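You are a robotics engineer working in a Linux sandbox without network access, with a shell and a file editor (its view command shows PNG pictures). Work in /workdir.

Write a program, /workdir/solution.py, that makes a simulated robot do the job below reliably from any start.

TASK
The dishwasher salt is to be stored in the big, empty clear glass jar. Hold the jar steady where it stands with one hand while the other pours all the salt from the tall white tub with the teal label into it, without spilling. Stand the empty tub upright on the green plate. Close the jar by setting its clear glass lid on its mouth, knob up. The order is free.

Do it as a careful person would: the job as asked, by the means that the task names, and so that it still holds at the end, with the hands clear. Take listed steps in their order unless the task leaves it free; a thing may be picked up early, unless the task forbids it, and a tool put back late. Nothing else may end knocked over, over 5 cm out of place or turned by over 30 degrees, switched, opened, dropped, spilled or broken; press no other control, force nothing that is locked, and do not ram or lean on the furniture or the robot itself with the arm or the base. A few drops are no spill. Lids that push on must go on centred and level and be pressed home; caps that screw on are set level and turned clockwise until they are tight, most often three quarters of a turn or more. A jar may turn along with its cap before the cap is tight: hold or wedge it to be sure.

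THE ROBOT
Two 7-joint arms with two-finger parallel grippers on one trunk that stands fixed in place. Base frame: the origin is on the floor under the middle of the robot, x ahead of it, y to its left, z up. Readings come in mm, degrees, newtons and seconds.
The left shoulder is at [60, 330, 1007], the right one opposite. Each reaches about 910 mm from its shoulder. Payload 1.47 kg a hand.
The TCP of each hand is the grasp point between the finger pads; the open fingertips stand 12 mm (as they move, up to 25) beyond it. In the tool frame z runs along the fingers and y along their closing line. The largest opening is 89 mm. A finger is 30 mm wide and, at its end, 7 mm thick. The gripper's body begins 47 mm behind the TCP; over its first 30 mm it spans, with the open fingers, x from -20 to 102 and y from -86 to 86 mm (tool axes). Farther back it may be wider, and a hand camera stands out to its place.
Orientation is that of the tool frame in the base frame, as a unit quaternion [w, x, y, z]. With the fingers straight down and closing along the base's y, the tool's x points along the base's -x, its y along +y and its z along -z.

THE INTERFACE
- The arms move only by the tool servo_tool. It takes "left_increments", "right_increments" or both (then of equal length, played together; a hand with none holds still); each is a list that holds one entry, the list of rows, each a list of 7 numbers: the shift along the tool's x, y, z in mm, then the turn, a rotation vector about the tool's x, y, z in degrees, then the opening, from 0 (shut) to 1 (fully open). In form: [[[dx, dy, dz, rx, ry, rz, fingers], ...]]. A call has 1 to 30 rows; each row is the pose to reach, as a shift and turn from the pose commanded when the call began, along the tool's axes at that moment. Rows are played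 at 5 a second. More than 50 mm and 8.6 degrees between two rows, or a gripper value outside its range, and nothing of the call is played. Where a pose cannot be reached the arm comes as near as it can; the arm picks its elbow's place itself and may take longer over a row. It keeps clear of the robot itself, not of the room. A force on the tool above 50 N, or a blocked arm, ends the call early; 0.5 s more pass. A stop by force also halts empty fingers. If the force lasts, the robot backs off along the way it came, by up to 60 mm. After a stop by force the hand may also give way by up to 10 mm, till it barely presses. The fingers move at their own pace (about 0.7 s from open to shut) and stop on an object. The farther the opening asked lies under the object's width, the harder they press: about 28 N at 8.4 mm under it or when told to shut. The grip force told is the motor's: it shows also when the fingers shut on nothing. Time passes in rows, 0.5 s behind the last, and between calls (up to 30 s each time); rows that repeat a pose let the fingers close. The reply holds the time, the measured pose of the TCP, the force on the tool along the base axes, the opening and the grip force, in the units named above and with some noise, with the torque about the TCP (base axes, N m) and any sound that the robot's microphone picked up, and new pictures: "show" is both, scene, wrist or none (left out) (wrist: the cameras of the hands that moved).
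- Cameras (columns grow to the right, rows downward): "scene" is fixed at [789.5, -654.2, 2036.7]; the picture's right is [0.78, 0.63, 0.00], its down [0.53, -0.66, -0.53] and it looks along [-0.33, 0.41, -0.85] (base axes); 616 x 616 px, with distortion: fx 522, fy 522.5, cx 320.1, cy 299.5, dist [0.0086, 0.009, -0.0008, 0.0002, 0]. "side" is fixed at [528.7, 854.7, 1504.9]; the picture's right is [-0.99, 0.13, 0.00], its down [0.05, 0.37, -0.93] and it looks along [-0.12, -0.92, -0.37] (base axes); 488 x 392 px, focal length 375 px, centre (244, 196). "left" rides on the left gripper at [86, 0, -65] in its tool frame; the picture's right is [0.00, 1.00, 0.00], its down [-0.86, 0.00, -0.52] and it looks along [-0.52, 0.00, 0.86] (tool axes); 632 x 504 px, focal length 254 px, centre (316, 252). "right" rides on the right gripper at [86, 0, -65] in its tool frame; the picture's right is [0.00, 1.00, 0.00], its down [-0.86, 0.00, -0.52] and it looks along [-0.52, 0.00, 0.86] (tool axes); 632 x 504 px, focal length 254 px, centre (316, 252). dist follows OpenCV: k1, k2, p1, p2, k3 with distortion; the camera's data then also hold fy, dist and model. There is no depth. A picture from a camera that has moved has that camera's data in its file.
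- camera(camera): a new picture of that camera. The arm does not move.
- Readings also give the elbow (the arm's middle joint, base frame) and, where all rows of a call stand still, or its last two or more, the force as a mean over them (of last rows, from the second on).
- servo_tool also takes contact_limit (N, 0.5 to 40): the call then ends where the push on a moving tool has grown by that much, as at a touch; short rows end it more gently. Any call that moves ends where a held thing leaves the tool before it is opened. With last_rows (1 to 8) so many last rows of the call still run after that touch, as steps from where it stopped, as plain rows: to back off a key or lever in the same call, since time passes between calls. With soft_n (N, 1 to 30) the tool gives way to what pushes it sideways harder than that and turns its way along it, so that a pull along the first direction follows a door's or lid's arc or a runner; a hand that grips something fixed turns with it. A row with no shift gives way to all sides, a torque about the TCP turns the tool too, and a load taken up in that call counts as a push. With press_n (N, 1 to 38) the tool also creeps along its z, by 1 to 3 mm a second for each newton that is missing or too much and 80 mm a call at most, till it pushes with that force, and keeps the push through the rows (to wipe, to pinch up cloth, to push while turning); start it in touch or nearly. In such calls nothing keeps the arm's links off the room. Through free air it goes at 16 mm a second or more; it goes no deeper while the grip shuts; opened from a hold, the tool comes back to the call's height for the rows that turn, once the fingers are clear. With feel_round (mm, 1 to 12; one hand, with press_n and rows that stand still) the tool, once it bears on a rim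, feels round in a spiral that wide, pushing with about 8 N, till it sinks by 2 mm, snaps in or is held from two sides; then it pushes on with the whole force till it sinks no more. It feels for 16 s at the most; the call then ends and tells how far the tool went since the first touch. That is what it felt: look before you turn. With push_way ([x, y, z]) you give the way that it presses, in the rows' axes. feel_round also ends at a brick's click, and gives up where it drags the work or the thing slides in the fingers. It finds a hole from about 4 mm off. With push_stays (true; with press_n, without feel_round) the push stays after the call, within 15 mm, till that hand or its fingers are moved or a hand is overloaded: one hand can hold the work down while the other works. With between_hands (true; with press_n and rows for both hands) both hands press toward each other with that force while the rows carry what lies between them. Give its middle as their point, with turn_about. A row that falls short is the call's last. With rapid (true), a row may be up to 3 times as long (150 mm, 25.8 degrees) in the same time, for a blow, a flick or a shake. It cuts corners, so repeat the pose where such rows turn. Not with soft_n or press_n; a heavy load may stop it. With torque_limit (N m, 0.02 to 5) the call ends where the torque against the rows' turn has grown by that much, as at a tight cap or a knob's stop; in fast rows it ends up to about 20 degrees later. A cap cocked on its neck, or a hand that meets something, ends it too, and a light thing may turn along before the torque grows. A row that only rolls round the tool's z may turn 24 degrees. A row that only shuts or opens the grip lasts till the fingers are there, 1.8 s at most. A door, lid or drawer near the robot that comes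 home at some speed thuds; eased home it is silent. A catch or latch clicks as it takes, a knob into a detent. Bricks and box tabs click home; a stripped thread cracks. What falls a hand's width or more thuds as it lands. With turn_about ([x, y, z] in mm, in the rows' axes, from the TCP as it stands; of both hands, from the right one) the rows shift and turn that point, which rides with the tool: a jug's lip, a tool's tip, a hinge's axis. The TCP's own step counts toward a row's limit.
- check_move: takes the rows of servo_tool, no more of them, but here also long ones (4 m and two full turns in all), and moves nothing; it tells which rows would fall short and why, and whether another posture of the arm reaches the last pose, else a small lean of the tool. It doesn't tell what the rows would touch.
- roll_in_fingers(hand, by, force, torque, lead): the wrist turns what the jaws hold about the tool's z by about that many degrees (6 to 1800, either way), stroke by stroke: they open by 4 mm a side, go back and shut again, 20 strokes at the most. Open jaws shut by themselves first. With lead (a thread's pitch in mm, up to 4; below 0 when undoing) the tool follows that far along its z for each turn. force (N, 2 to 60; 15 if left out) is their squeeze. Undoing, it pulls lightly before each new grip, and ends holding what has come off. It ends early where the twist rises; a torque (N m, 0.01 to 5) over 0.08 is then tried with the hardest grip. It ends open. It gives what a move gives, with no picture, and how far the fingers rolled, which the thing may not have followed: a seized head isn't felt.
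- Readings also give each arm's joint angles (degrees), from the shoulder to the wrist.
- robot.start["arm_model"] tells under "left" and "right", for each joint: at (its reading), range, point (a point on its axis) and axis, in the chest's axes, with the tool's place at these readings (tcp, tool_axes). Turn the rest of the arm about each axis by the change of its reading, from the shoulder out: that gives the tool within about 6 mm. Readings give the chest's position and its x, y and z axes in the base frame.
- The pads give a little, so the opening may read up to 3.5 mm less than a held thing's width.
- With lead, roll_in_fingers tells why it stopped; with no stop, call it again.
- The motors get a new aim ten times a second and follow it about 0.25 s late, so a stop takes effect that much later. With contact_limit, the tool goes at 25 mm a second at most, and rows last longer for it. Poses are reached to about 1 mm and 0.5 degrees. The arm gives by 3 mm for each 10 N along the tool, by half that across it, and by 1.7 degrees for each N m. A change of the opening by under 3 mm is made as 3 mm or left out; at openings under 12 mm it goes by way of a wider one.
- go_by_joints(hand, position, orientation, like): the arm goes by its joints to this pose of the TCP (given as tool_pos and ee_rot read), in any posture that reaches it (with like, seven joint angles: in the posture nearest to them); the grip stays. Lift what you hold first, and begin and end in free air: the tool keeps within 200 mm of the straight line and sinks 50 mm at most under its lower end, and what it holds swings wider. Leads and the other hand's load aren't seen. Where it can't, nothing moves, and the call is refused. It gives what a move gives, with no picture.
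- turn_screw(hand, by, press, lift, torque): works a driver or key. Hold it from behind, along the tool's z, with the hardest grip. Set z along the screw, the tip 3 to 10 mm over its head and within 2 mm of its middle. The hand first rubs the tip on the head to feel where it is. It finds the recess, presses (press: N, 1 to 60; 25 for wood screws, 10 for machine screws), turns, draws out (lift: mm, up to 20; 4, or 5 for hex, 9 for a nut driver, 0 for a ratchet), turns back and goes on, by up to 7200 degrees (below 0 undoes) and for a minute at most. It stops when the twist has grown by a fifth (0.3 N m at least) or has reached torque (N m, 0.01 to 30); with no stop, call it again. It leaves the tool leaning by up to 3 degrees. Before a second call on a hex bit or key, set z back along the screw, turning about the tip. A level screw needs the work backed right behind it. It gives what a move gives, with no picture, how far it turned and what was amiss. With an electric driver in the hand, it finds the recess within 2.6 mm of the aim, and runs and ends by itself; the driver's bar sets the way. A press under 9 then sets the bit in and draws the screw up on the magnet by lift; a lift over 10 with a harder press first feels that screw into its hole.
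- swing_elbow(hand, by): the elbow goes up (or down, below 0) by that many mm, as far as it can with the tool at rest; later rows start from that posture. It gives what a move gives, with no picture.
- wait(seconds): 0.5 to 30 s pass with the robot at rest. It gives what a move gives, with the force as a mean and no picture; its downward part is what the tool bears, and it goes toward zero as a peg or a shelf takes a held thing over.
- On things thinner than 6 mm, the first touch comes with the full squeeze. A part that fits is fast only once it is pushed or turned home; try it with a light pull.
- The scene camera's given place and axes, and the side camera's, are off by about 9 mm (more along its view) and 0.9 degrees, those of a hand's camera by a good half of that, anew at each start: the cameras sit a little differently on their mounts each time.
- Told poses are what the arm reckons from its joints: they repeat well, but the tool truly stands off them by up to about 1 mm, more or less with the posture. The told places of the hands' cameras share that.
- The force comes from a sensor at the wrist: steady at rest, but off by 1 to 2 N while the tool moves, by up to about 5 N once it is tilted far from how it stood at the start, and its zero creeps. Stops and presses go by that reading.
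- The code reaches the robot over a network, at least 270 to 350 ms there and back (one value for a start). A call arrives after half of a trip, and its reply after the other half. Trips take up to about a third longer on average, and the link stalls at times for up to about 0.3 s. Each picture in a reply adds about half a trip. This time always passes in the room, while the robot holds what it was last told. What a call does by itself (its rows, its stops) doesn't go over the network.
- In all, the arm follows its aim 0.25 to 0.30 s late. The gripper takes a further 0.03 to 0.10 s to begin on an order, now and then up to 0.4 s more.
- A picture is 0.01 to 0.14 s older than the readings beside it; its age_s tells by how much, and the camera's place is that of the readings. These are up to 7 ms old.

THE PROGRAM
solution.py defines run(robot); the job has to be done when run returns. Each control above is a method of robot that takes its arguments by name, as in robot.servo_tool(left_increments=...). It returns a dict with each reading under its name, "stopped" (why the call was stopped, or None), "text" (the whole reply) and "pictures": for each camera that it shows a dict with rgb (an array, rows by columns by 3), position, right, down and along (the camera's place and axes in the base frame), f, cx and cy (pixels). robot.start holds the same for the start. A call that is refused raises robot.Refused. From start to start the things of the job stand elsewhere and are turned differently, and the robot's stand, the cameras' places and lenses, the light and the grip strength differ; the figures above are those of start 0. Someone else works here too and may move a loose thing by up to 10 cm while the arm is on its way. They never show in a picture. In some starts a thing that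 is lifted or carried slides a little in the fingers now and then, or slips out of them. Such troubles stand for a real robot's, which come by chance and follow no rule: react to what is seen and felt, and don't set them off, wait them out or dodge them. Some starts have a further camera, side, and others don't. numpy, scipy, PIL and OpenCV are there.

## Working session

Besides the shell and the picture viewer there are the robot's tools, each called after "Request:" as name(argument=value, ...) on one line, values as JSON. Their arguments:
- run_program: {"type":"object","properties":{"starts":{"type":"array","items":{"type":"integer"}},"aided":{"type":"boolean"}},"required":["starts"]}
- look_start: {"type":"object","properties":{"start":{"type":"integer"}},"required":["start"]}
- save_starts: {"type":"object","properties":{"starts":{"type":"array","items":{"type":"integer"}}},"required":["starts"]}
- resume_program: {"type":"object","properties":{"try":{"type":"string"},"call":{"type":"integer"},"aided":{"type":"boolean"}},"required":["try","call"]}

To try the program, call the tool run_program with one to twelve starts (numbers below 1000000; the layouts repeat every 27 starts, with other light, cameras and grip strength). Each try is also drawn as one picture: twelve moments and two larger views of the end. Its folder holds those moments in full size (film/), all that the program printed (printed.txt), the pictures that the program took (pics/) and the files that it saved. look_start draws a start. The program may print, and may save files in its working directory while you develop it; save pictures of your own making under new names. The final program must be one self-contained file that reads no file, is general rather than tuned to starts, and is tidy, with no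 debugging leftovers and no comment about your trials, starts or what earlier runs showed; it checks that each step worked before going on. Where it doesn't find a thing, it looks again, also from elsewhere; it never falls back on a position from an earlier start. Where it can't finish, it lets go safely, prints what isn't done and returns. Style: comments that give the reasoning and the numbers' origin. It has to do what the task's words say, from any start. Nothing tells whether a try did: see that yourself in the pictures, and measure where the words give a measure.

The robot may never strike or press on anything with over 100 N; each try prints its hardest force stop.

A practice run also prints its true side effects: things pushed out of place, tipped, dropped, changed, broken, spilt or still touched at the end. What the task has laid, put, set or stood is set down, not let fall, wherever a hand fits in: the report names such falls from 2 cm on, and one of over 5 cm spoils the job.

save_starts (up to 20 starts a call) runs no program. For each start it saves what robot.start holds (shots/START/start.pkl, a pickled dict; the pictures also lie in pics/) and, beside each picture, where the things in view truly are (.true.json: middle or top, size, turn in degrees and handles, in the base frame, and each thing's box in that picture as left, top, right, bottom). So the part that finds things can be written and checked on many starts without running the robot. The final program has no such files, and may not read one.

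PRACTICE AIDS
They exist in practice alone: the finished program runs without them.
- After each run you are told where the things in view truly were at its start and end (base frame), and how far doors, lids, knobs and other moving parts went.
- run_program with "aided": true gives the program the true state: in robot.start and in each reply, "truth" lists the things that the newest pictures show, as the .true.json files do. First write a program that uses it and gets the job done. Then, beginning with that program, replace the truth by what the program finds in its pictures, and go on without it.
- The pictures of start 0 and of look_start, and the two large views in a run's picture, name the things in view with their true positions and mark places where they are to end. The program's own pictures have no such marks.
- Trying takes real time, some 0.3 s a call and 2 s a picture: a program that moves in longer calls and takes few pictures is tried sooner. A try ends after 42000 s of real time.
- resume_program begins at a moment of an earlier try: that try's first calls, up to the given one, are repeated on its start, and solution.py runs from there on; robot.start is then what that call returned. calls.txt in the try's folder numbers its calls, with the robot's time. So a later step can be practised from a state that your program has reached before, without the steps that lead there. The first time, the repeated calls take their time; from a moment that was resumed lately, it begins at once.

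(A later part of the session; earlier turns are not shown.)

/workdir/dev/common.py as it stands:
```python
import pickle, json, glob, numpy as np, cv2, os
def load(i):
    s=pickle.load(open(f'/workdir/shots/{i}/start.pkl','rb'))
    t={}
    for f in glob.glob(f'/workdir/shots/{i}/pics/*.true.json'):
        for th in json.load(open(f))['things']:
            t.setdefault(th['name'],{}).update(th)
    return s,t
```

View /workdir/v/a.png

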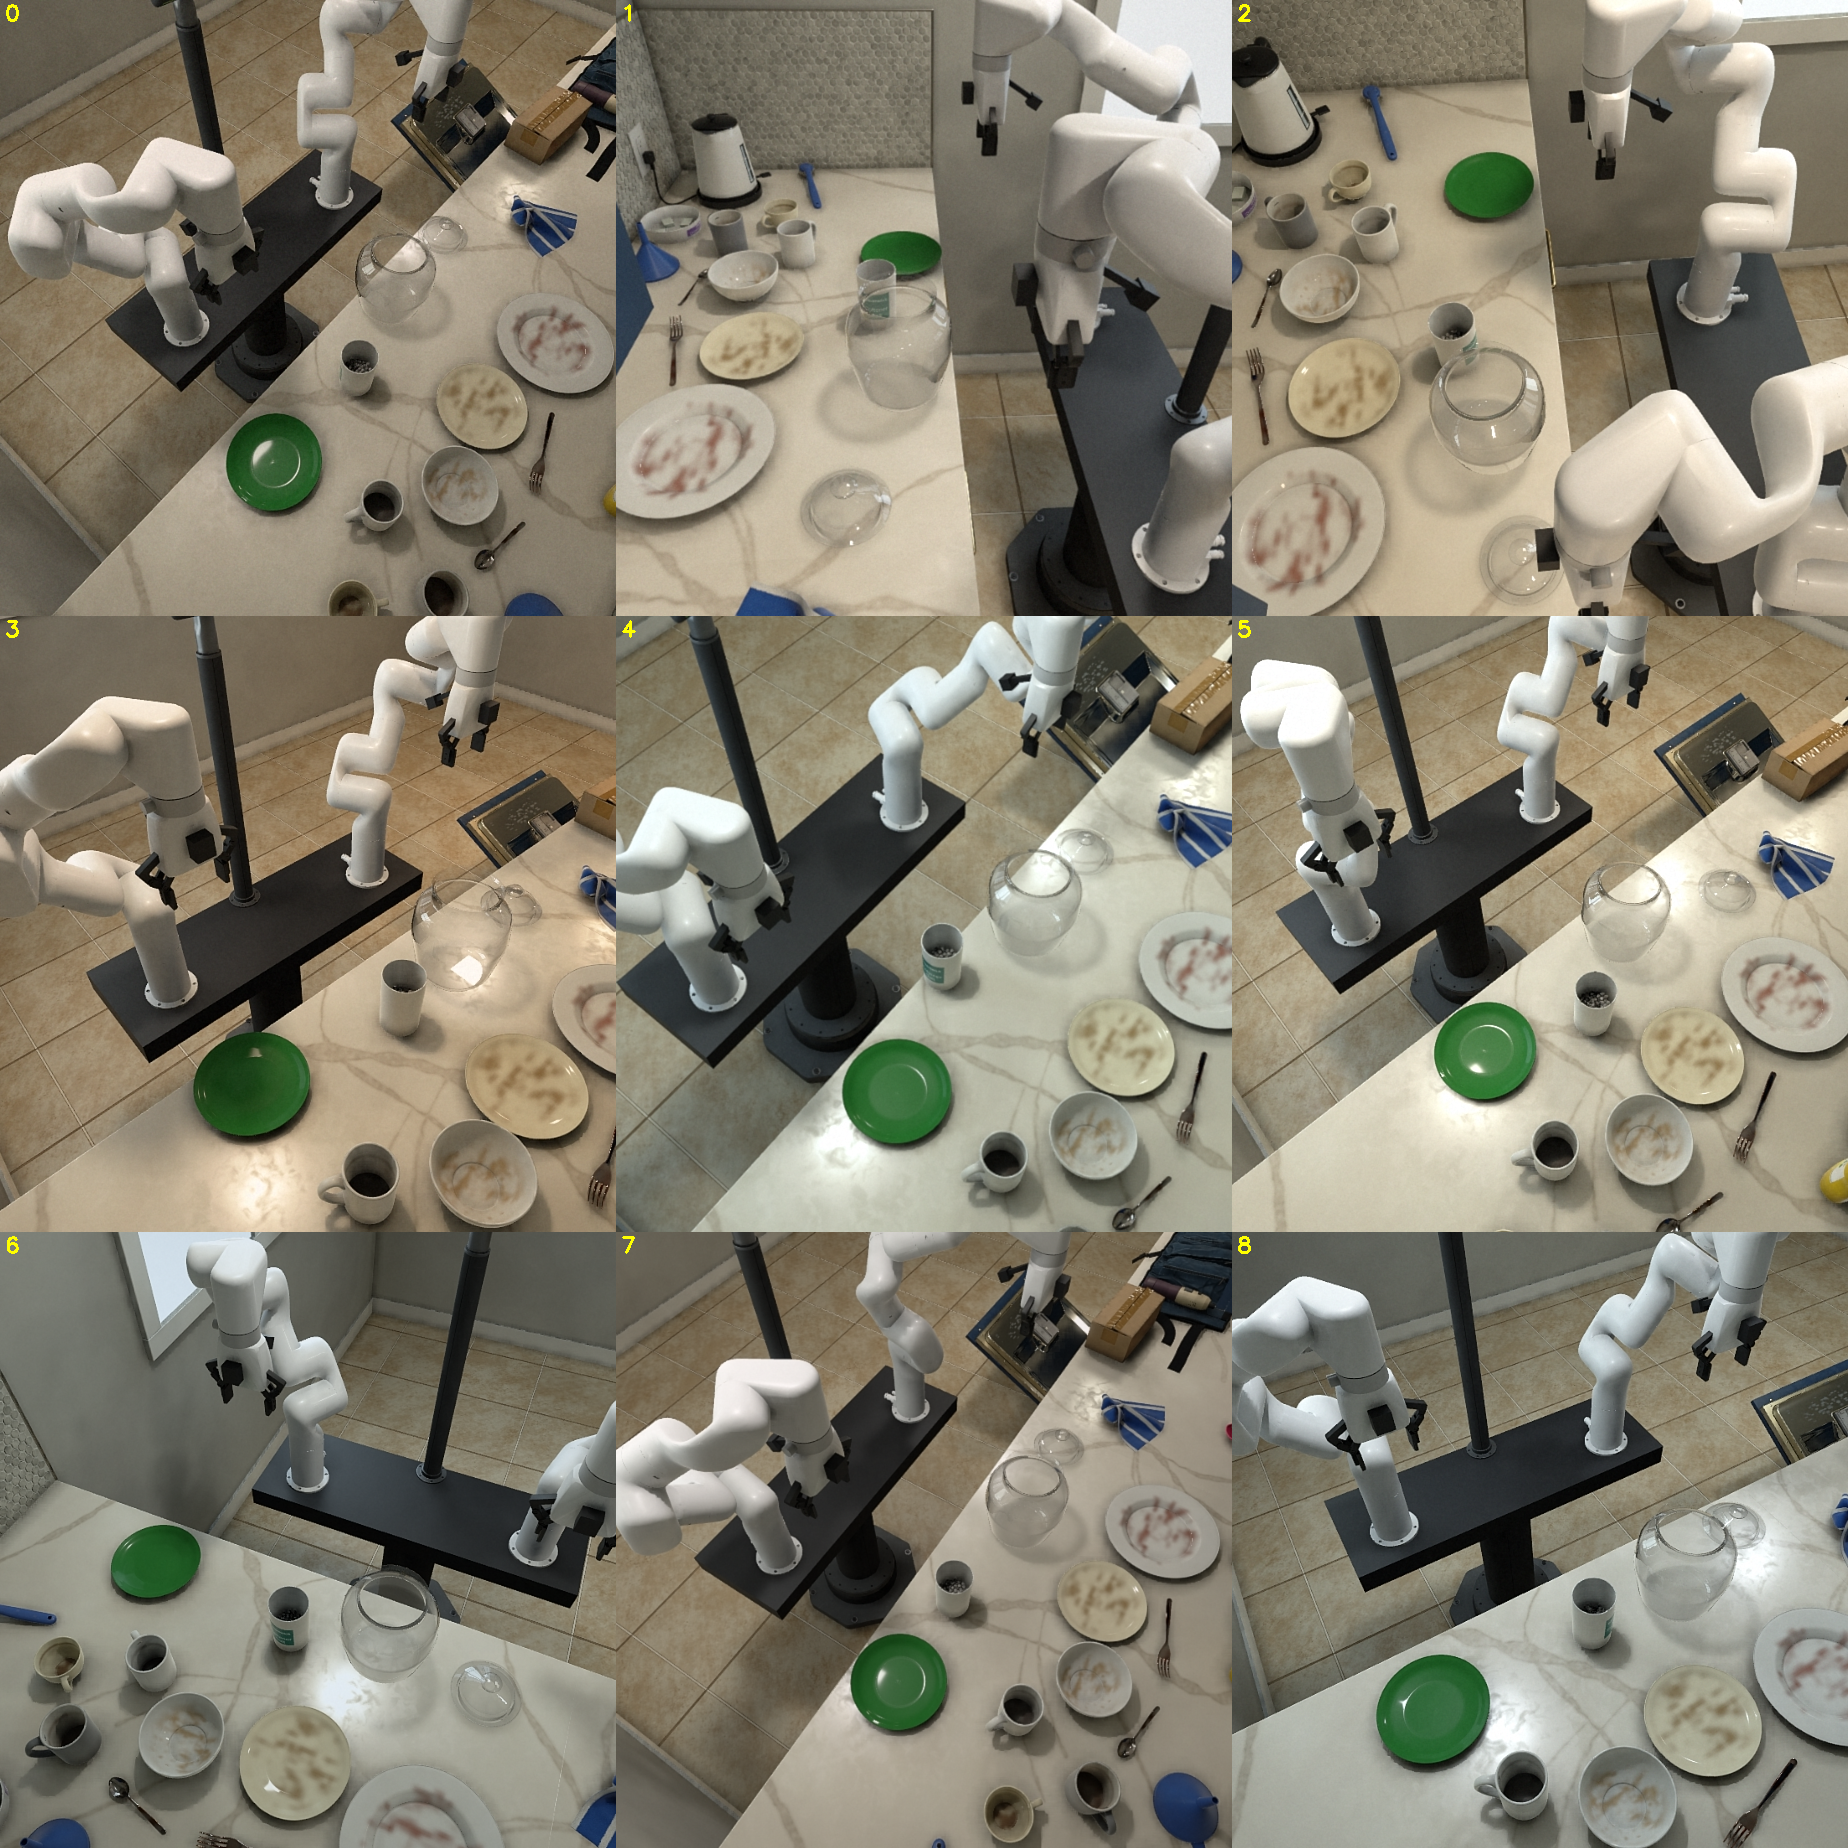

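```bash
cd /workdir; python3 -c "
import sys; sys.path.insert(0,'dev')
from common import *
def crops(name,cams,ids,out,S=300):
    ims=[]
    for i in ids:
        s,t=load(i)
        for cam in cams:
            tj=json.load(open(f'shots/{i}/pics/000_{cam}.true.json'))
            for th in tj['things']:
                if th['name']==name and 'box' in th:
                    l,tp,r,b=th['box']; w=max(r-l,b-tp)*0.6; cx=(l+r)/2; cy=(tp+b)/2
                    M=np.array([[S/2/w,0,S/2-cx*S/2/w],[0,S/2/w,S/2-cy*S/2/w]])
                    im=cv2.warpAffine(cv2.cvtColor(s['pictures'][cam]['rgb'],cv2.COLOR_RGB2BGR),M,(S,S),flags=cv2.INTER_CUBIC)
                    cv2.putText(im,f'{i}{cam}',(5,20),0,0.6,(0,255,255),1); ims.append(im)
    ims=ims[:len(ims)//5*5][:15]
    return np.vstack([np.hstack(ims[k:k+5]) for k in range(0,len(ims),5)])
cv2.imwrite('v/a.png',np.vstack([crops('glass jar lid',['left','side'],range(1,6),0),crops('glass jar',['side'],range(1,6),0),crops('softener salt tub',['right'],range(1,6),0)]))
"
```

```text
(no output)
```

View /workdir/v/a.png

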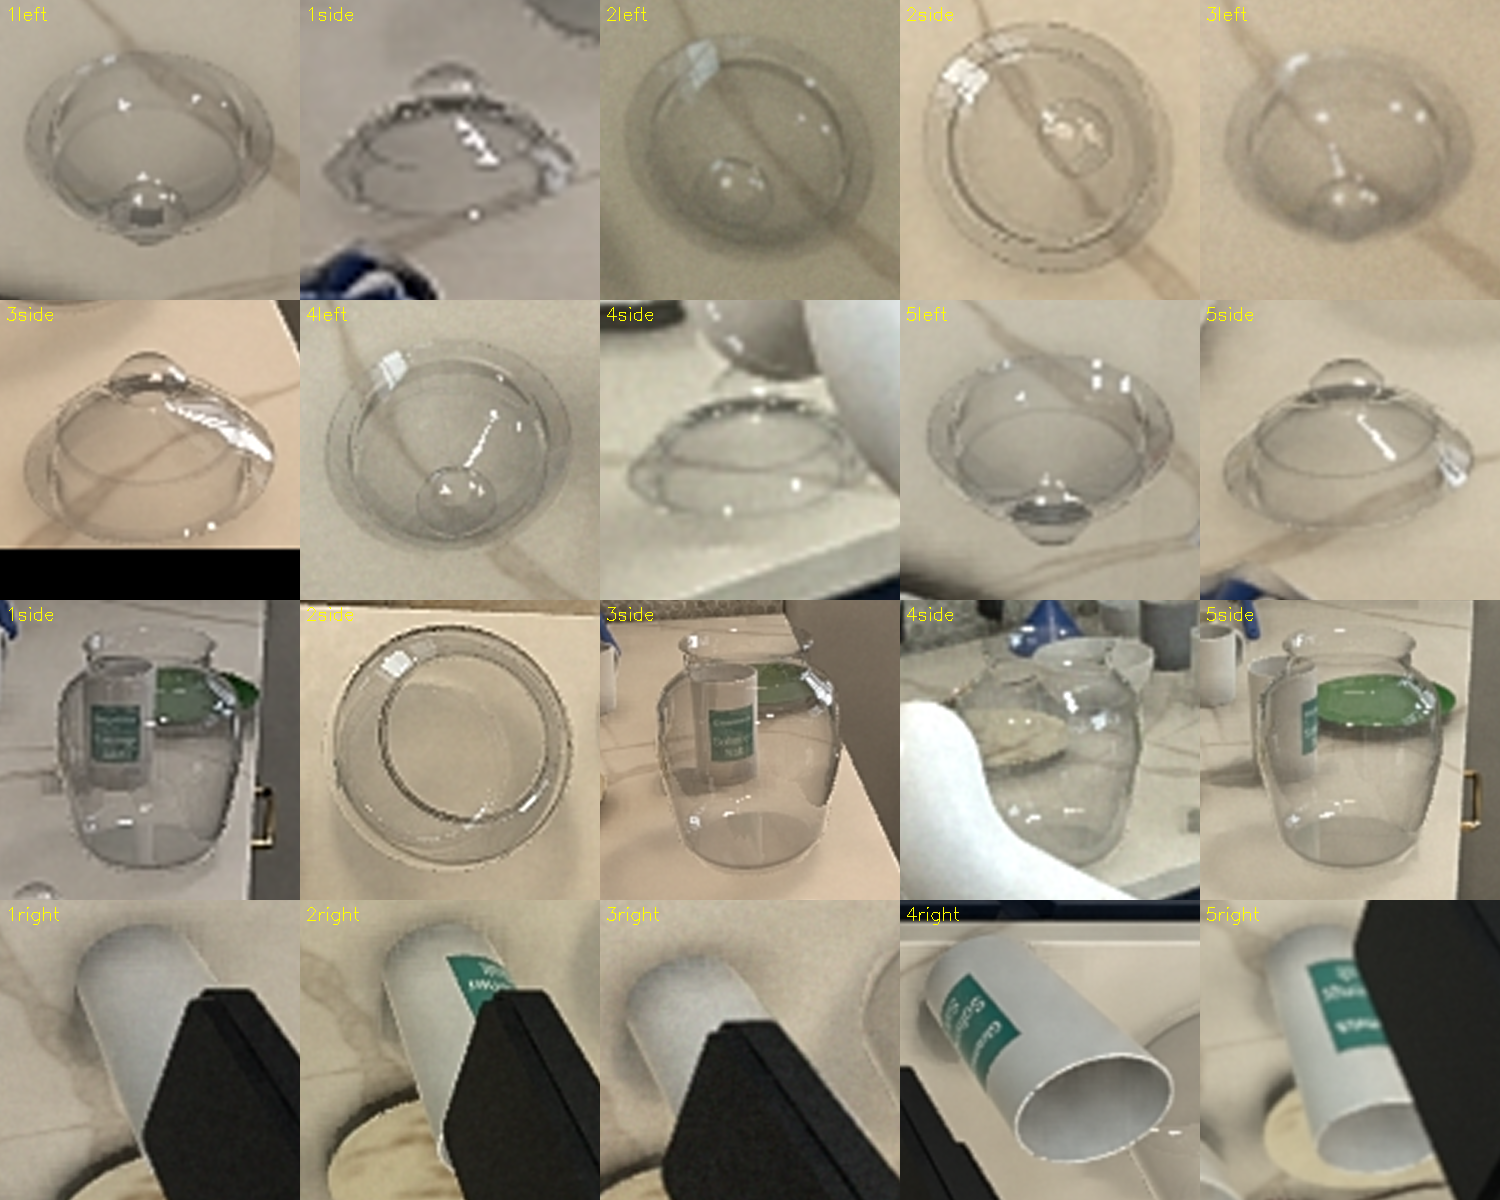

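```bash
cd /workdir; cat > dev/kin.py <<'E'
import numpy as np
from scipy.spatial.transform import Rotation as Rot
def unit(v): v=np.asarray(v,float); return v/np.linalg.norm(v)
def rot(axis,deg):
    x,y,z=axis; a=np.radians(deg); K=np.array([[0,-z,y],[z,0,-x],[-y,x,0]])
    return np.eye(3)+np.sin(a)*K+(1-np.cos(a))*K@K
class Arm:
    def __init__(s,start,hand):
        m=start['arm_model'][hand]; c=np.array(start['chest position']); A=np.array(start['chest axes']).T
        s.at=np.array(m['at']); s.rng=np.array(m['range'])
        s.pt=np.array(m['point'])@A.T+c; s.ax=np.array([unit(a) for a in m['axis']])@A.T
        s.tcp=A@np.array(m['tcp'])+c; s.R=Rot.from_matrix(A@np.array(m['tool_axes']).T).as_matrix()
    def fk(s,q):
        R=np.eye(3); t=np.zeros(3); P=[];A=[]
        for i in range(7):
            P.append(R@s.pt[i]+t); A.append(R@s.ax[i])
            Ri=rot(s.ax[i],q[i]-s.at[i]); t=t+R@(s.pt[i]-Ri@s.pt[i]); R=R@Ri
        return R@s.tcp+t,R@s.R,np.array(P),np.array(A)
    def ik(s,p,R,q0,it=60):
        q=np.array(q0,float)
        for _ in range(it):
            pp,RR,P,A=s.fk(q)
            e=np.r_[p-pp,Rot.from_matrix(R@RR.T).as_rotvec()*300]
            if np.linalg.norm(e)<0.3: return q,True
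            J=np.vstack([np.cross(A,pp-P).T,A.T*300])
            dq=np.degrees(J.T@np.linalg.solve(J@J.T+400*np.eye(6),e))
            dq*=min(1,20/np.abs(dq).max())
            q=np.clip(q+dq,s.rng[:,0]+1,s.rng[:,1]-1)
        return q,False
def frame(z,x):
    z=unit(z); x=np.asarray(x,float); x=unit(x-z*(x@z)); return np.column_stack([x,np.cross(z,x),z])
E
python3 -c "
import sys; sys.path.insert(0,'dev')
from common import *; from kin import *
np.set_printoptions(precision=0,suppress=True,linewidth=200)
s,t=load(0); a=Arm(s,'right')
print(a.fk(np.zeros(7)))
b=Arm(s,'left'); print(b.fk(np.zeros(7)))
rng=np.random.default_rng(0)
for tub in [(460,-140),(600,-130),(765,-246)]:
  for az in (20,45):
    R=frame([np.cos(np.radians(az)),np.sin(np.radians(az)),0],[0,0,1]); p=np.array([*tub,975.])
    print(tub,az)
    sols=[]
    for k in range(60):
        q,ok=a.ik(p,R,rng.uniform(a.rng[:,0],a.rng[:,1]))
        if ok and abs(q[0])<100 and abs(q[2])<100: sols.append(q)
    sols.sort(key=lambda q:q[4])
    for q in sols[::2]: _,_,P,A=a.fk(q); print('   ',q,'elbow',P[3],'wrist',P[5])
"
python3 -c "
import sys; sys.path.insert(0,'/workdir/dev')
from common import *
s,t=load(1); a=s['pictures']['scene']['rgb'][0:400,330:560]
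s,t=load(3); b=s['pictures']['scene']['rgb'][0:400,60:290]
s,t=load(0); c=s['pictures']['side']['rgb'][0:392,200:430]; c=np.vstack([c,c[:8]])
cv2.imwrite('/workdir/v/a.png',cv2.resize(np.hstack([a,b,c])[...,::-1],None,fx=2,fy=2,interpolation=cv2.INTER_CUBIC))"

```

```text
(array([ -41., -330., 1890.]), array([[-1.,  0., -0.],
       [-0., -1., -0.],
       [-0., -0.,  1.]]), array([[  60., -330., 1007.],
       [  60., -330., 1007.],
       [  60., -330., 1300.],
       [ 113., -330., 1300.],
       [  35., -330., 1643.],
       [  35., -330., 1643.],
       [ -41., -330., 1740.]]), array([[ 0.,  0.,  1.],
       [-0.,  1.,  0.],
       [-0., -0.,  1.],
       [-0.,  1., -0.],
       [-0.,  0.,  1.],
       [-0.,  1., -0.],
       [-0., -0.,  1.]]))
(array([ -41.,  330., 1890.]), array([[-1.,  0.,  0.],
       [-0., -1., -0.],
       [ 0., -0.,  1.]]), array([[  60.,  330., 1007.],
       [  60.,  330., 1007.],
       [  60.,  330., 1300.],
       [ 113.,  330., 1300.],
       [  35.,  330., 1643.],
       [  35.,  330., 1643.],
       [ -41.,  330., 1740.]]), array([[ 0.,  0., -1.],
       [-0.,  1.,  0.],
       [-0., -0., -1.],
       [-0.,  1., -0.],
       [-0.,  0., -1.],
       [-0.,  1., -0.],
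       [-0.,  0., -1.]]))
(460, -140) 20
    [ 97.  56. -67. 166.  15. -88.  52.] elbow [  78.  -71. 1152.] wrist [ 249. -281.  928.]
    [-94. 114.  68. 167. 166.  56.  68.] elbow [  91. -593.  872.] wrist [ 252. -290.  946.]
(460, -140) 45
    [ -94.  102.   78.  152. -174.   14.   67.] elbow [  92. -617.  934.] wrist [ 335. -364.  946.]
    [ -97.  112.   72.  153. -161.   17.   43.] elbow [  76. -599.  881.] wrist [ 322. -351.  920.]
    [-64.  56.  65. 166. -40. -63. -45.] elbow [ 215. -537. 1155.] wrist [ 248. -277.  921.]
    [ 100. -111.  -93.  170.   13.  -48. -117.] elbow [ 157. -591.  901.] wrist [ 238. -267. 1010.]
    [  59.  -24.  -52.  163.  137.   54. -174.] elbow [  50. -428. 1288.] wrist [ 280. -309. 1051.]
    [-93.  75.  92. 155. 152.  20. 128.] elbow [  98. -616. 1083.] wrist [ 328. -357. 1021.]
    [ 87. -80. -90. 154. 157.  18. 120.] elbow [ 100. -621. 1059.] wrist [ 332. -361. 1012.]
    [ -59.  -70.   89.  171.  174.   94. -109.] elbow [ -35.  -66. 1106.] wrist [ 235. -264. 1000.]
(600, -130) 20
    [-44. 101.  89. 141.  -6. -77. -98.] elbow [ 304. -491.  950.] wrist [ 342. -144.  985.]
    [-34.  59.  64. 139.  -4. -80. -50.] elbow [ 305. -436. 1139.] wrist [ 348. -160.  926.]
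    [-28.  51.  56. 139.  -3. -81. -40.] elbow [ 298. -406. 1169.] wrist [ 351. -169.  917.]
    [ 35.  34. -16. 139.   2. -81.   8.] elbow [ 236. -225. 1224.] wrist [ 372. -225.  900.]
(600, -130) 45
    [  93.   93.  -85.  144. -174.   96.  -90.] elbow [ 95. -35. 986.] wrist [ 372. -251.  976.]
    [  95.  114.  -85.  143. -161.   91.  -74.] elbow [ 88. -61. 884.] wrist [ 374. -253.  954.]
    [  95.  117.  -85.  143. -159.   90.  -72.] elbow [ 88. -67. 870.] wrist [ 374. -253.  951.]
    [ -72.  117.   85.  126. -147.   14.   31.] elbow [ 190. -561.  870.] wrist [ 453. -333.  910.]
    [-56.  66.  66. 139. -42. -45. -39.] elbow [ 255. -533. 1106.] wrist [ 391. -270.  916.]
    [ -65.  108.   95.  143.   19.  -36. -121.] elbow [ 227. -561.  920.] wrist [ 379. -259. 1014.]
    [-67.  42.  80. 133. 132.  37. 174.] elbow [ 186. -498. 1218.] wrist [ 431. -310. 1051.]
    [ -57.   21.   66.  136.  133.   51. -171.] elbow [ 170. -410. 1272.] wrist [ 417. -296. 1050.]
    [  69.   17.  -62.  140.  142.   73. -149.] elbow [ 143. -244. 1280.] wrist [ 397. -276. 1040.]
    [  92.   75.  -85.  144.  174.   95. -105.] elbow [ 104.  -45. 1080.] wrist [ 374. -253.  995.]
    [-70.  94.  87. 122. 174.   8.  91.] elbow [ 212. -585.  984.] wrist [ 479. -358.  976.]
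(765, -246) 20
    [ -61.  109.   95.  101. -174.   20.   65.] elbow [ 242. -548.  917.] wrist [ 557. -395.  943.]
    [ -60.  117.   99.  102. -168.   21.   51.] elbow [ 238. -533.  882.] wrist [ 553. -386.  927.]
    [  69.  117.  -97.  114. -167.   61.  -71.] elbow [ 204. -103.  880.] wrist [ 509. -263.  950.]
    [  4.  48.  -7. 105. -23. -66.  16.] elbow [ 311. -320. 1167.] wrist [ 540. -350.  902.]
    [ 22.  53. -33. 103. -18. -71.  33.] elbow [ 312. -259. 1148.] wrist [ 547. -369.  911.]
    [ 28.  57. -41. 102. -16. -72.  40.] elbow [ 312. -238. 1136.] wrist [ 549. -376.  917.]
    [ -51.  107.   99.  115.    5.  -43. -112.] elbow [ 278. -518.  931.] wrist [ 509. -264. 1004.]
    [-39.  36.  46. 108. 154.  40. 174.] elbow [ 242. -427. 1222.] wrist [ 536. -338. 1051.]
(765, -246) 45
    [  53.   96.  -89.  108. -174.  100.  -89.] elbow [ 278. -130.  977.] wrist [ 537. -367.  974.]
    [  53.   96.  -89.  108. -174.  100.  -89.] elbow [ 278. -130.  977.] wrist [ 537. -367.  974.]
    [ -44.   77.   56.   75. -110.  -36.   38.] elbow [ 301. -501. 1045.] wrist [ 623. -453.  915.]
    [-24.  62.  19.  76. -77. -58.  35.] elbow [ 325. -431. 1100.] wrist [ 621. -451.  913.]
    [-60. 117.  98. 100. -77.  15. -38.] elbow [ 239. -532.  881.] wrist [ 557. -387.  915.]
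    [ 18.  81. -67.  67. -17. -90.  73.] elbow [ 354. -287. 1031.] wrist [ 642. -472.  953.]
    [ -61.   91.   90.  107.   21.   -1. -112.] elbow [ 246. -562. 1002.] wrist [ 540. -371. 1003.]
    [  -3.   33.   -5.  102.  121.   66. -141.] elbow [ 264. -345. 1224.] wrist [ 557. -387. 1034.]
    [ 52.  83. -83. 108. 174. 100. -99.] elbow [ 281. -133. 1036.] wrist [ 537. -368.  987.]
```

View /workdir/v/a.png

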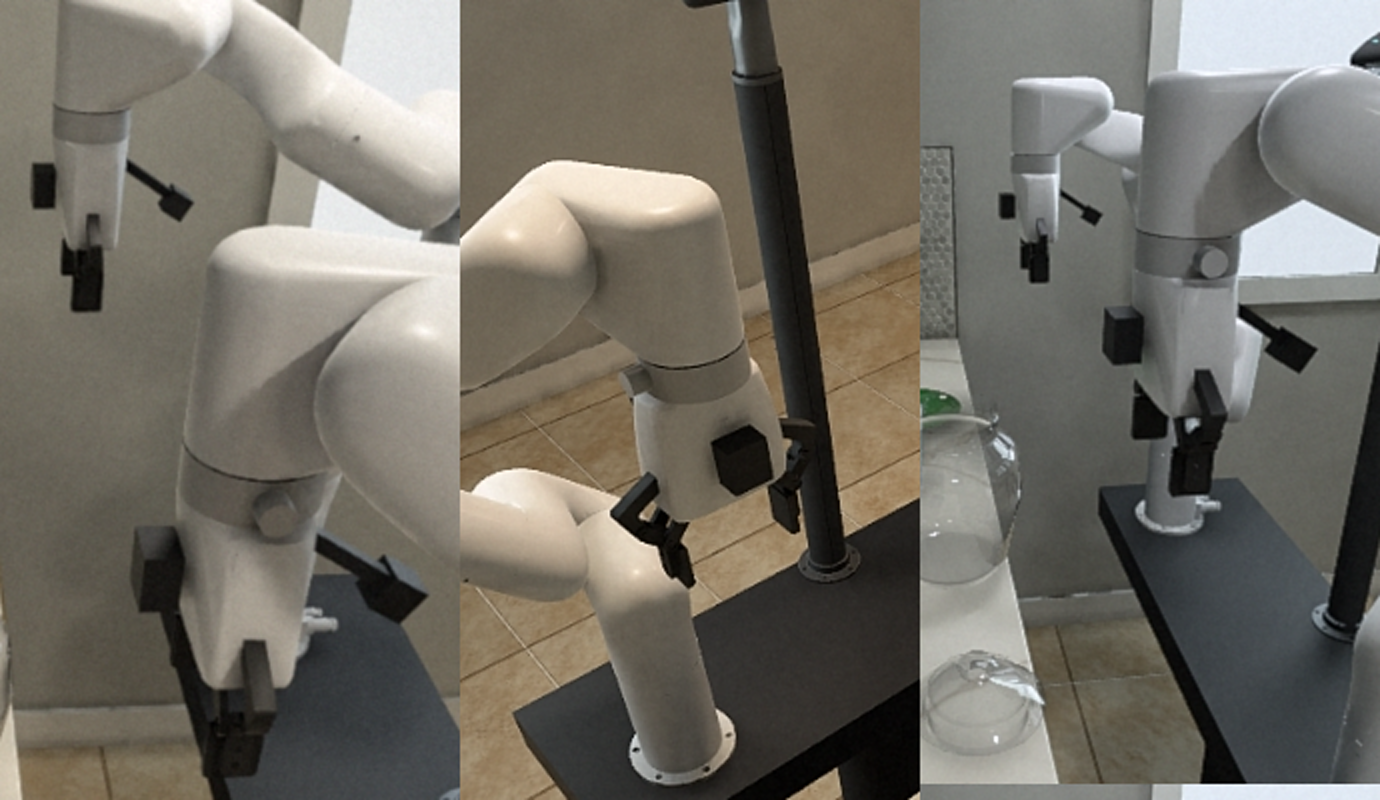

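```bash
cd /workdir; cat > dev/xbase.py <<'E'
import pickle
UP=np.array([0,0,1.])
def quat2R(q): return Rot.from_quat([q[1],q[2],q[3],q[0]]).as_matrix()
def R2quat(R): q=Rot.from_matrix(R).as_quat(); return [float(q[3]),float(q[0]),float(q[1]),float(q[2])]
CAMP=np.array([86,0,-65.]); CAMR=np.array([[0,1,0],[-0.8564,0,-0.5164],[-0.5164,0,0.8564]]).T
def hd(a): return np.array([np.cos(np.radians(a)),np.sin(np.radians(a)),0])
def campose(pos,target,down):
    al=unit(np.asarray(target,float)-pos); d=unit(down-al*(al@down)); C=np.column_stack([np.cross(d,al),d,al])
    R=Rot.from_matrix(C@CAMR.T).as_matrix(); return pos-R@CAMP,R
class X:
    def __init__(s,robot):
        s.r=robot; s.st=robot.start; s.grip={h:min(1,s.st[h+'_gripper_width']/88.9) for h in('left','right')}; s.log=[]
        s.arm={h:Arm(robot.start,h) for h in ('left','right')} if 'arm_model' in robot.start else None
    def pose(s,h): return np.array(s.st[h+'_tool_pos']),quat2R(s.st[h+'_ee_rot'])
    def q(s,h): return np.array(s.st[h+'_joint angles'])
    def rep(s,h,tag=''):
        print(tag,h,s.st['time_s'],s.st[h+'_tool_pos'],'q',s.st[h+'_joint angles'],'F',s.st[h+'_ft_force'],'T',s.st[h+'_wrist_torque'],'w',s.st[h+'_gripper_width'],s.st[h+'_grasp_force'],s.st['stopped'])
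    def move(s,h,p,R=None,grip=None,step=40,turn=7,hold=0,**kw):
        p0,R0=s.pose(h); R=R0 if R is None else R
        if grip is not None: s.grip[h]=grip
        d=R0.T@(np.asarray(p,float)-p0); w=Rot.from_matrix(R0.T@R).as_rotvec(degrees=True)
        n=int(max(1,np.ceil(np.linalg.norm(d)/step),np.ceil(np.linalg.norm(w)/turn)))
        rows=[[*map(float,d*k/n),*map(float,w*k/n),s.grip[h]] for k in range(1,n+1)]
        rows+=[rows[-1]]*hold
        s.st=s.r.servo_tool(**{h+'_increments':[rows[:30]]},**kw)
        if len(rows)>30 and not s.st['stopped']: s.move(h,p,R,grip,step,turn,hold,**kw)
    def joints(s,h,p,R,like=None):
        kw={} if like is None else {'like':[float(v) for v in like]}
        s.st=s.r.go_by_joints(hand=h,position=[float(v) for v in p],orientation=R2quat(R),**kw)
    def snap(s,cam,tag=''):
        s.st=s.r.camera(camera=cam); s.log.append((tag,cam,s.st)); return s.st['pictures'][cam]
    def save(s,name='log.pkl'): pickle.dump(s.log,open(name,'wb'))
def truth(st): return {t['name']:t for t in st['truth']} if isinstance(st['truth'],list) else st['truth']
E
cat > dev/x1.py <<'E'
def run(robot):
    x=X(robot); print(robot.start['truth']); T=truth(robot.start)
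    jar=np.array(T['glass jar']['centre']); lid=np.array(T['glass jar lid']['centre']); tub=np.array(T['softener salt tub']['centre'])
    def view(h,pos,tg,down,tag,like=None,j=False):
        p,R=campose(np.array(pos,float),tg,np.array(down,float))
        try:
            x.joints(h,p,R,like) if j else x.move(h,p,R)
        except robot.Refused as e: print('refused',tag,e); return
        x.rep(h,tag); print('   err',np.round(x.pose(h)[0]-p,1)); x.snap(h,tag)
    F=[1,0,0]
    view('left',lid+[-60,0,400],lid,F,'lid_high')
    view('left',lid+[0,0,230],lid,F,'lid_top')
    view('left',lid+[-86,0,150],lid,F,'lid_pre')
    view('left',lid+[-60,0,450],lid,F,'lid_high2')
    view('left',jar+[-60,0,400],jar,F,'jar_high')
    view('left',jar+[0,0,290],jar,F,'jar_top')
    view('left',jar+[-120,60,290],jar+[0,0,60],F,'jar_obl')
    x.move('left',[400,330,1330],frame([0,0,-1],[-1,0,0]))
    view('right',tub+[-60,0,380],tub,F,'tub_high')
    view('right',tub+[0,0,240],tub,F,'tub_top')
    x.move('right',[400,-330,1300],frame([0,0,-1],[-1,0,0]))
    # side views with the camera up
    az=35
    R=frame(hd(az),UP)
    x.joints('right',tub-hd(az)*150+[0,0,220],R,[-60,30,70,130,135,40,170]); x.rep('right','side'); x.snap('right','side_high'); x.snap('scene'); 
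    x.move('right',tub-hd(az)*150+[0,0,20]); x.rep('right','side'); x.snap('right','side_low'); x.snap('scene'); x.snap('side')
    x.move('right',tub-hd(az)*75+[0,0,20]); x.rep('right','side'); x.snap('right','side_near')
    x.move('right',tub-hd(az)*150+[0,0,20]); x.move('right',tub-hd(az)*150+[0,0,220])
    view('right',jar-hd(50)*330+[0,0,115],jar+[0,0,115],[0,0,-1],'jar_side_rim')
    view('right',jar-hd(70)*230+[0,0,170],jar+[0,0,110],[0,0,-1],'jar_side_rim2')
    x.save()
E
cat dev/kin.py dev/xbase.py dev/x1.py > solution.py
```

```text
(no output)
```

Request:
run_program(starts=[7], aided=true)

```text
start 7: the program crashed; ended at 3 s after 2 calls; force stops 0; side effects: none; picture: runs/003_start7/film.png
truly, at the start (base frame, mm): glass jar middle [609.0, -3.0, 1024.0], turned 86.0 degrees; softener salt tub middle [575.0, -268.0, 979.0], turned 160.0 degrees; side plate middle [574.0, -483.0, 924.0], turned 43.0 degrees; glass jar lid middle [585.0, 277.0, 948.0], turned -66.0 degrees; dish cloth middle [702.0, 482.0, 927.0], its own corners [[622.0, 519.0, 915.0], [635.0, 460.0, 916.0], [769.0, 380.0, 915.0], [778.0, 589.0, 915.0]], 53% lying open
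truly, at the end (base frame, mm): glass jar middle [609.0, -3.0, 1024.0], turned 86.0 degrees; softener salt tub middle [575.0, -268.0, 979.0], turned 160.0 degrees; side plate middle [574.0, -483.0, 924.0], turned 43.0 degrees; glass jar lid middle [585.0, 277.0, 948.0], turned -66.0 degrees; dish cloth middle [702.0, 482.0, 927.0], its own corners [[622.0, 519.0, 915.0], [635.0, 460.0, 916.0], [769.0, 380.0, 915.0], [778.0, 589.0, 915.0]], 53% lying open
[{'name': 'glass jar', 'centre': [609.0, -3.0, 1024.0], 'size': [187.0, 182.0, 220.0], 'yaw': 86.0, 'tilt': 0, 'foot_top_z': [914.0, 1134.0]}, {'name': 'softener salt tub', 'centre': [575.0, -268.0, 979.0], 'size': [80.0, 78.0, 130.0], 'yaw': 160.0, 'tilt': 0, 'foot_top_z': [914.0, 1044.0]}, {'name': 'side plate', 'centre': [574.0, -483.0, 924.0], 'size': [200.0, 197.0, 20.0], 'yaw': 43.0, 'tilt': 0, 'foot_top_z': [914.0, 934.0]}, {'name': 'glass jar lid', 'centre': [585.0, 277.0, 948.0], 'size': [132.0, 132.0, 68.0], 'yaw': -66.0, 'tilt': 0, 'foot_top_z': [914.0, 982.0]}, {'name': 'dish cloth', 'centre': [702.0, 482.0, 927.0], 'corners': [[769.0, 380.0, 915.0], [778.0, 589.0, 915.0], [611.0, 515.0, 936.0], [728.0, 396.0, 919.0]], 'top_z': 970.0, 'own_corners': [[622.0, 519.0, 915.0], [635.0, 460.0, 916.0], [769.0, 380.0, 915.0], [778.0, 589.0, 915.0]], 'lies_open': 0.53}]
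lid_high left 1.9 [506.2, 304.0, 1242.7] q [-157.6, -34.1, 115.6, 26.4, 38.0, 140.2, 169.2] F [-0.1, -0.1, -0.1] T [0.01, 0.0, 0.0] w 88.8 0.1 None
   err [-73.3  27.  -12.3]
Traceback (most recent call last):
  File "solution.py", line 76, in run
    view('left',lid+[0,0,230],lid,F,'lid_top')
    ~~~~^^^^^^^^^^^^^^^^^^^^^^^^^^^^^^^^^^^^^^
  File "solution.py", line 71, in view
    x.joints(h,p,R,like) if j else x.move(h,p,R)
                                   ~~~~~~^^^^^^^
  File "solution.py", line 50, in move
    p0,R0=s.pose(h); R=R0 if R is None else R
          ~~~~~~^^^
  File "solution.py", line 45, in pose
    def pose(s,h): return np.array(s.st[h+'_tool_pos']),quat2R(s.st[h+'_ee_rot'])
                                   ~~~~^^^^^^^^^^^^^^^
KeyError: 'left_tool_pos'
```

```bash
cd /workdir; ls runs runs/003_start7; cat runs/003_start7/calls.txt | cut -c1-300; python3 -c "
import sys; sys.path.insert(0,'dev')
from common import *; from kin import *
np.set_printoptions(precision=0,suppress=True,linewidth=200)
for i in range(40):
    s,t=load(i); print(i,s['left_joint angles'],s['left_elbow'],s['right_joint angles'],s['left_ee_rot'])
s,t=load(7); print(s['arm_model']['left']); a=Arm(s,'left'); print(a.fk([-157.6, -34.1, 115.6, 26.4, 38.0, 140.2, 169.2]))
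"
```

```text
runs:
003_start7

runs/003_start7:
calls.txt
film
film.png
pics
printed.txt
solution.py
1 1.9 s servo_tool
2 2.2 s camera
0 [49.5, -36.9, -24.8, 99.6, -15.9, 113.8, -157.3] [-13.1, 449.1, 1270.0] [57.5, -39.2, -27.6, 99.3, -18.9, 115.4, -152.9] [0.0, 0.0, 1.0, -0.001]
1 [69.6, -43.5, -30.8, 98.5, -23.7, 118.5, -145.6] [26.0, 498.0, 1249.9] [-51.5, -37.4, 25.5, 99.6, 16.7, 114.1, 156.2] [0.0, 0.0, 1.0, 0.0]
2 [-77.3, -25.9, 51.3, 84.1, 21.5, 111.2, 159.1] [78.1, 224.8, 1284.9] [80.2, -48.1, -32.4, 97.7, -28.1, 122.2, -138.6] [0.001, 0.0, 1.0, 0.0]
3 [63.2, -41.2, -29.2, 99.0, -21.2, 116.7, -149.6] [12.0, 483.0, 1258.1] [80.2, -48.1, -32.4, 97.6, -28.1, 122.2, -138.6] [0.001, 0.0, 1.0, 0.001]
4 [120.1, -56.8, -42.4, 78.8, -53.5, 135.4, -130.3] [203.2, 506.1, 1200.2] [60.3, -40.1, -28.5, 99.1, -20.1, 115.9, -151.2] [0.0, -0.001, 1.0, 0.0]
5 [69.6, -43.6, -30.8, 98.6, -23.7, 118.5, -145.7] [26.0, 498.1, 1249.9] [-51.5, -37.4, 25.5, 99.5, 16.7, 114.1, 156.2] [0.001, 0.001, 1.0, -0.001]
6 [104.4, -44.6, -50.5, 81.3, -40.4, 123.3, -141.5] [144.1, 496.1, 1238.8] [57.5, -39.3, -27.6, 99.3, -19.0, 115.2, -152.8] [0.0, 0.0, 1.0, 0.0]
7 [-77.2, -25.9, 51.3, 84.2, 21.5, 111.2, 159.1] [78.0, 225.0, 1285.0] [80.2, -48.2, -32.4, 97.7, -28.0, 122.1, -138.6] [0.001, 0.001, 1.0, 0.0]
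8 [93.7, -36.3, -53.0, 82.8, -32.0, 117.0, -149.1] [111.0, 475.2, 1262.2] [80.2, -48.0, -32.4, 97.7, -28.1, 122.2, -138.6] [0.0, 0.0, 1.0, 0.0]
9 [95.3, -55.2, -32.3, 96.1, -34.3, 129.0, -127.8] [108.1, 542.1, 1211.1] [80.2, -48.0, -32.4, 97.7, -28.1, 122.2, -138.6] [0.0, 0.0, 1.0, 0.0]
10 [95.2, -55.2, -32.2, 96.0, -34.4, 129.0, -127.7] [106.9, 542.0, 1210.9] [80.3, -48.1, -32.4, 97.7, -28.1, 122.3, -138.5] [0.001, -0.002, 1.0, -0.001]
11 [99.2, -40.5, -52.1, 82.1, -36.3, 120.0, -145.2] [127.0, 487.1, 1251.0] [-51.4, -37.4, 25.5, 99.6, 16.9, 114.1, 156.2] [0.0, -0.001, 1.0, 0.0]
12 [93.7, -36.3, -53.0, 82.8, -32.1, 117.1, -149.1] [110.8, 474.9, 1262.1] [80.3, -48.1, -32.4, 97.7, -28.1, 122.2, -138.6] [0.0, 0.0, 1.0, 0.0]
13 [69.6, -43.6, -30.9, 98.5, -23.7, 118.6, -145.6] [26.0, 498.0, 1250.0] [-51.5, -37.5, 25.5, 99.6, 16.7, 114.1, 156.2] [0.0, 0.0, 1.0, 0.0]
14 [95.2, -55.1, -32.1, 96.0, -34.4, 129.0, -127.8] [106.9, 542.0, 1210.9] [80.2, -48.1, -32.4, 97.7, -28.1, 122.2, -138.6] [0.002, -0.001, 1.0, 0.0]
15 [93.7, -36.3, -53.0, 82.7, -32.1, 117.0, -149.1] [111.1, 474.9, 1262.0] [80.2, -48.0, -32.4, 97.7, -28.1, 122.2, -138.6] [0.0, -0.001, 1.0, 0.0]
16 [93.7, -36.3, -53.0, 82.8, -32.0, 117.0, -149.1] [110.8, 475.0, 1262.1] [80.2, -48.1, -32.4, 97.7, -28.1, 122.2, -138.6] [0.0, 0.0, 1.0, -0.001]
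17 [69.6, -43.5, -30.8, 98.5, -23.7, 118.5, -145.6] [25.9, 497.8, 1250.0] [-51.4, -37.5, 25.4, 99.7, 16.8, 113.9, 156.2] [0.001, 0.0, 1.0, 0.0]
18 [95.6, -55.3, -32.2, 95.9, -34.4, 129.1, -127.4] [109.0, 542.0, 1210.0] [80.4, -48.1, -32.4, 97.7, -28.1, 122.3, -138.8] [0.0, -0.002, 1.0, -0.002]
19 [69.6, -43.5, -30.8, 98.6, -23.7, 118.5, -145.6] [25.8, 498.2, 1250.1] [-51.5, -37.4, 25.5, 99.6, 16.7, 114.1, 156.2] [0.0, 0.0, 1.0, 0.001]
20 [93.7, -36.3, -53.0, 82.7, -32.1, 117.1, -149.1] [111.2, 475.0, 1262.0] [80.2, -48.0, -32.4, 97.7, -28.1, 122.3, -138.5] [0.0, 0.0, 1.0, 0.0]
21 [-77.2, -25.9, 51.3, 84.1, 21.5, 111.2, 159.1] [78.2, 225.0, 1285.0] [80.3, -48.0, -32.4, 97.7, -28.1, 122.2, -138.6] [0.001, 0.001, 1.0, 0.0]
22 [69.6, -43.5, -30.9, 98.5, -23.7, 118.5, -145.7] [26.0, 498.2, 1250.0] [-51.5, -37.5, 25.5, 99.8, 16.6, 114.0, 156.1] [0.0, 0.0, 1.0, 0.0]
23 [-64.8, -41.6, 29.6, 98.8, 21.8, 117.2, 148.6] [15.0, 174.1, 1257.1] [60.4, -40.2, -28.5, 99.1, -20.1, 116.0, -151.2] [0.001, 0.0, 1.0, -0.002]
24 [-82.3, -28.5, 52.6, 83.8, 24.2, 112.5, 156.5] [85.9, 214.1, 1280.0] [-51.5, -37.4, 25.4, 99.6, 16.7, 114.1, 156.1] [0.0, 0.0, 1.0, 0.0]
25 [69.6, -43.6, -30.8, 98.5, -23.7, 118.5, -145.6] [26.0, 498.1, 1250.0] [-51.5, -37.5, 25.4, 99.6, 16.7, 114.1, 156.2] [0.001, 0.0, 1.0, 0.0]
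26 [95.3, -55.2, -32.3, 96.0, -34.3, 129.0, -127.6] [108.3, 542.0, 1210.9] [80.3, -48.0, -32.4, 97.7, -28.1, 122.3, -138.6] [-0.001, -0.002, 1.0, -0.001]
27 [-77.3, -25.8, 51.3, 84.2, 21.6, 111.3, 159.1] [77.9, 224.8, 1285.0] [80.3, -48.0, -32.3, 97.7, -28.1, 122.2, -138.6] [0.0, 0.001, 1.0, -0.001]
28 [63.2, -41.2, -29.3, 98.9, -21.2, 116.7, -149.6] [12.0, 482.9, 1258.0] [80.3, -48.0, -32.4, 97.6, -28.0, 122.2, -138.6] [0.001, 0.0, 1.0, 0.0]
29 [93.7, -36.3, -52.9, 82.7, -32.0, 117.0, -149.1] [111.1, 475.1, 1261.9] [80.2, -48.1, -32.4, 97.7, -28.1, 122.2, -138.6] [0.001, 0.0, 1.0, -0.001]
30 [69.6, -43.5, -30.8, 98.5, -23.7, 118.5, -145.6] [26.1, 498.0, 1251.1] [-51.4, -37.4, 25.4, 99.7, 16.7, 114.0, 156.1] [0.0, 0.0, 1.0, 0.001]
31 [-64.7, -41.7, 29.7, 98.9, 21.7, 117.1, 148.6] [14.9, 172.9, 1256.1] [60.4, -40.2, -28.5, 99.1, -20.1, 116.0, -151.2] [0.0, 0.0, 1.0, 0.0]
32 [69.6, -43.6, -30.8, 98.5, -23.7, 118.5, -145.6] [26.0, 498.0, 1250.1] [-51.5, -37.4, 25.4, 99.6, 16.7, 114.1, 156.2] [0.0, -0.001, 1.0, 0.0]
33 [93.7, -36.3, -53.0, 82.8, -32.0, 117.0, -149.1] [111.1, 475.0, 1262.0] [80.2, -48.1, -32.4, 97.7, -28.1, 122.2, -138.6] [0.0, 0.0, 1.0, 0.0]
34 [93.7, -36.3, -53.0, 82.8, -32.1, 117.1, -149.1] [110.8, 475.1, 1262.0] [80.2, -48.0, -32.4, 97.7, -28.1, 122.2, -138.6] [0.0, 0.0, 1.0, 0.0]
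35 [95.3, -55.2, -32.3, 96.1, -34.3, 129.1, -127.7] [108.0, 542.1, 1211.0] [80.2, -48.0, -32.4, 97.7, -28.1, 122.2, -138.6] [0.0, -0.001, 1.0, 0.0]
36 [49.6, -36.9, -24.8, 99.6, -16.0, 113.9, -157.2] [-13.2, 448.9, 1270.0] [57.5, -39.2, -27.6, 99.3, -18.9, 115.4, -152.9] [0.0, 0.0, 1.0, 0.0]
37 [49.6, -36.9, -24.8, 99.6, -15.9, 113.8, -157.3] [-12.9, 448.9, 1270.1] [57.5, -39.2, -27.6, 99.3, -18.9, 115.4, -152.9] [0.0, 0.0, 1.0, 0.0]
38 [95.3, -55.2, -32.2, 96.1, -34.3, 129.0, -127.8] [107.8, 541.9, 1211.0] [80.3, -48.1, -32.4, 97.7, -28.1, 122.2, -138.7] [0.0, 0.0, 1.0, 0.0]
39 [104.4, -44.5, -50.6, 81.3, -40.4, 123.2, -141.5] [144.0, 496.0, 1238.9] [57.5, -39.3, -27.6, 99.3, -18.9, 115.4, -152.9] [0.001, 0.0, 1.0, 0.0]
{'at': [-77.23, -25.86, 51.26, 84.15, 21.48, 111.2, 159.12], 'range': [[-175.0, 175.0], [-116.0, 118.0], [-175.0, 175.0], [-3.0, 181.0], [-175.0, 175.0], [-95.0, 178.0], [-175.0, 175.0]], 'point': [[60.0, 330.0, 0.0], [60.0, 330.0, 0.0], [31.8, 205.4, 263.7], [78.2, 225.1, 278.0], [362.0, 302.9, 469.6], [362.0, 302.9, 469.6], [433.3, 329.9, 372.7]], 'axis': [[0.0, 0.0, -1.0], [-0.9753, 0.221, 0.0], [0.0964, 0.4254, -0.8999], [-0.4552, 0.8228, 0.3402], [-0.8707, -0.3315, -0.3632], [-0.3555, 0.9347, -0.001], [-0.0019, 0.0004, 1.0]], 'slides': [False, False, False, False, False, False, False], 'tcp': [433.5, 329.9, 222.9], 'tool_axes': [[-1.0, 0.001, -0.0019], [0.001, 1.0, -0.0004], [0.0019, -0.0004, -1.0]]}
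(array([ 506.,  304., 1243.]), array([[-1., -0., -0.],
       [-0.,  1.,  0.],
       [ 0.,  0., -1.]]), array([[  60.,  330., 1007.],
       [  60.,  330., 1007.],
       [ 212.,  267., 1250.],
       [ 247.,  304., 1237.],
       [ 480.,  289., 1500.],
       [ 480.,  289., 1500.],
       [ 535.,  303., 1390.]]), array([[ 0.,  0., -1.],
       [-0., -1.,  0.],
       [-1.,  0., -1.],
       [-1.,  1.,  1.],
       [-1., -0., -1.],
       [-0.,  1.,  0.],
       [ 0., -0.,  1.]]))
```

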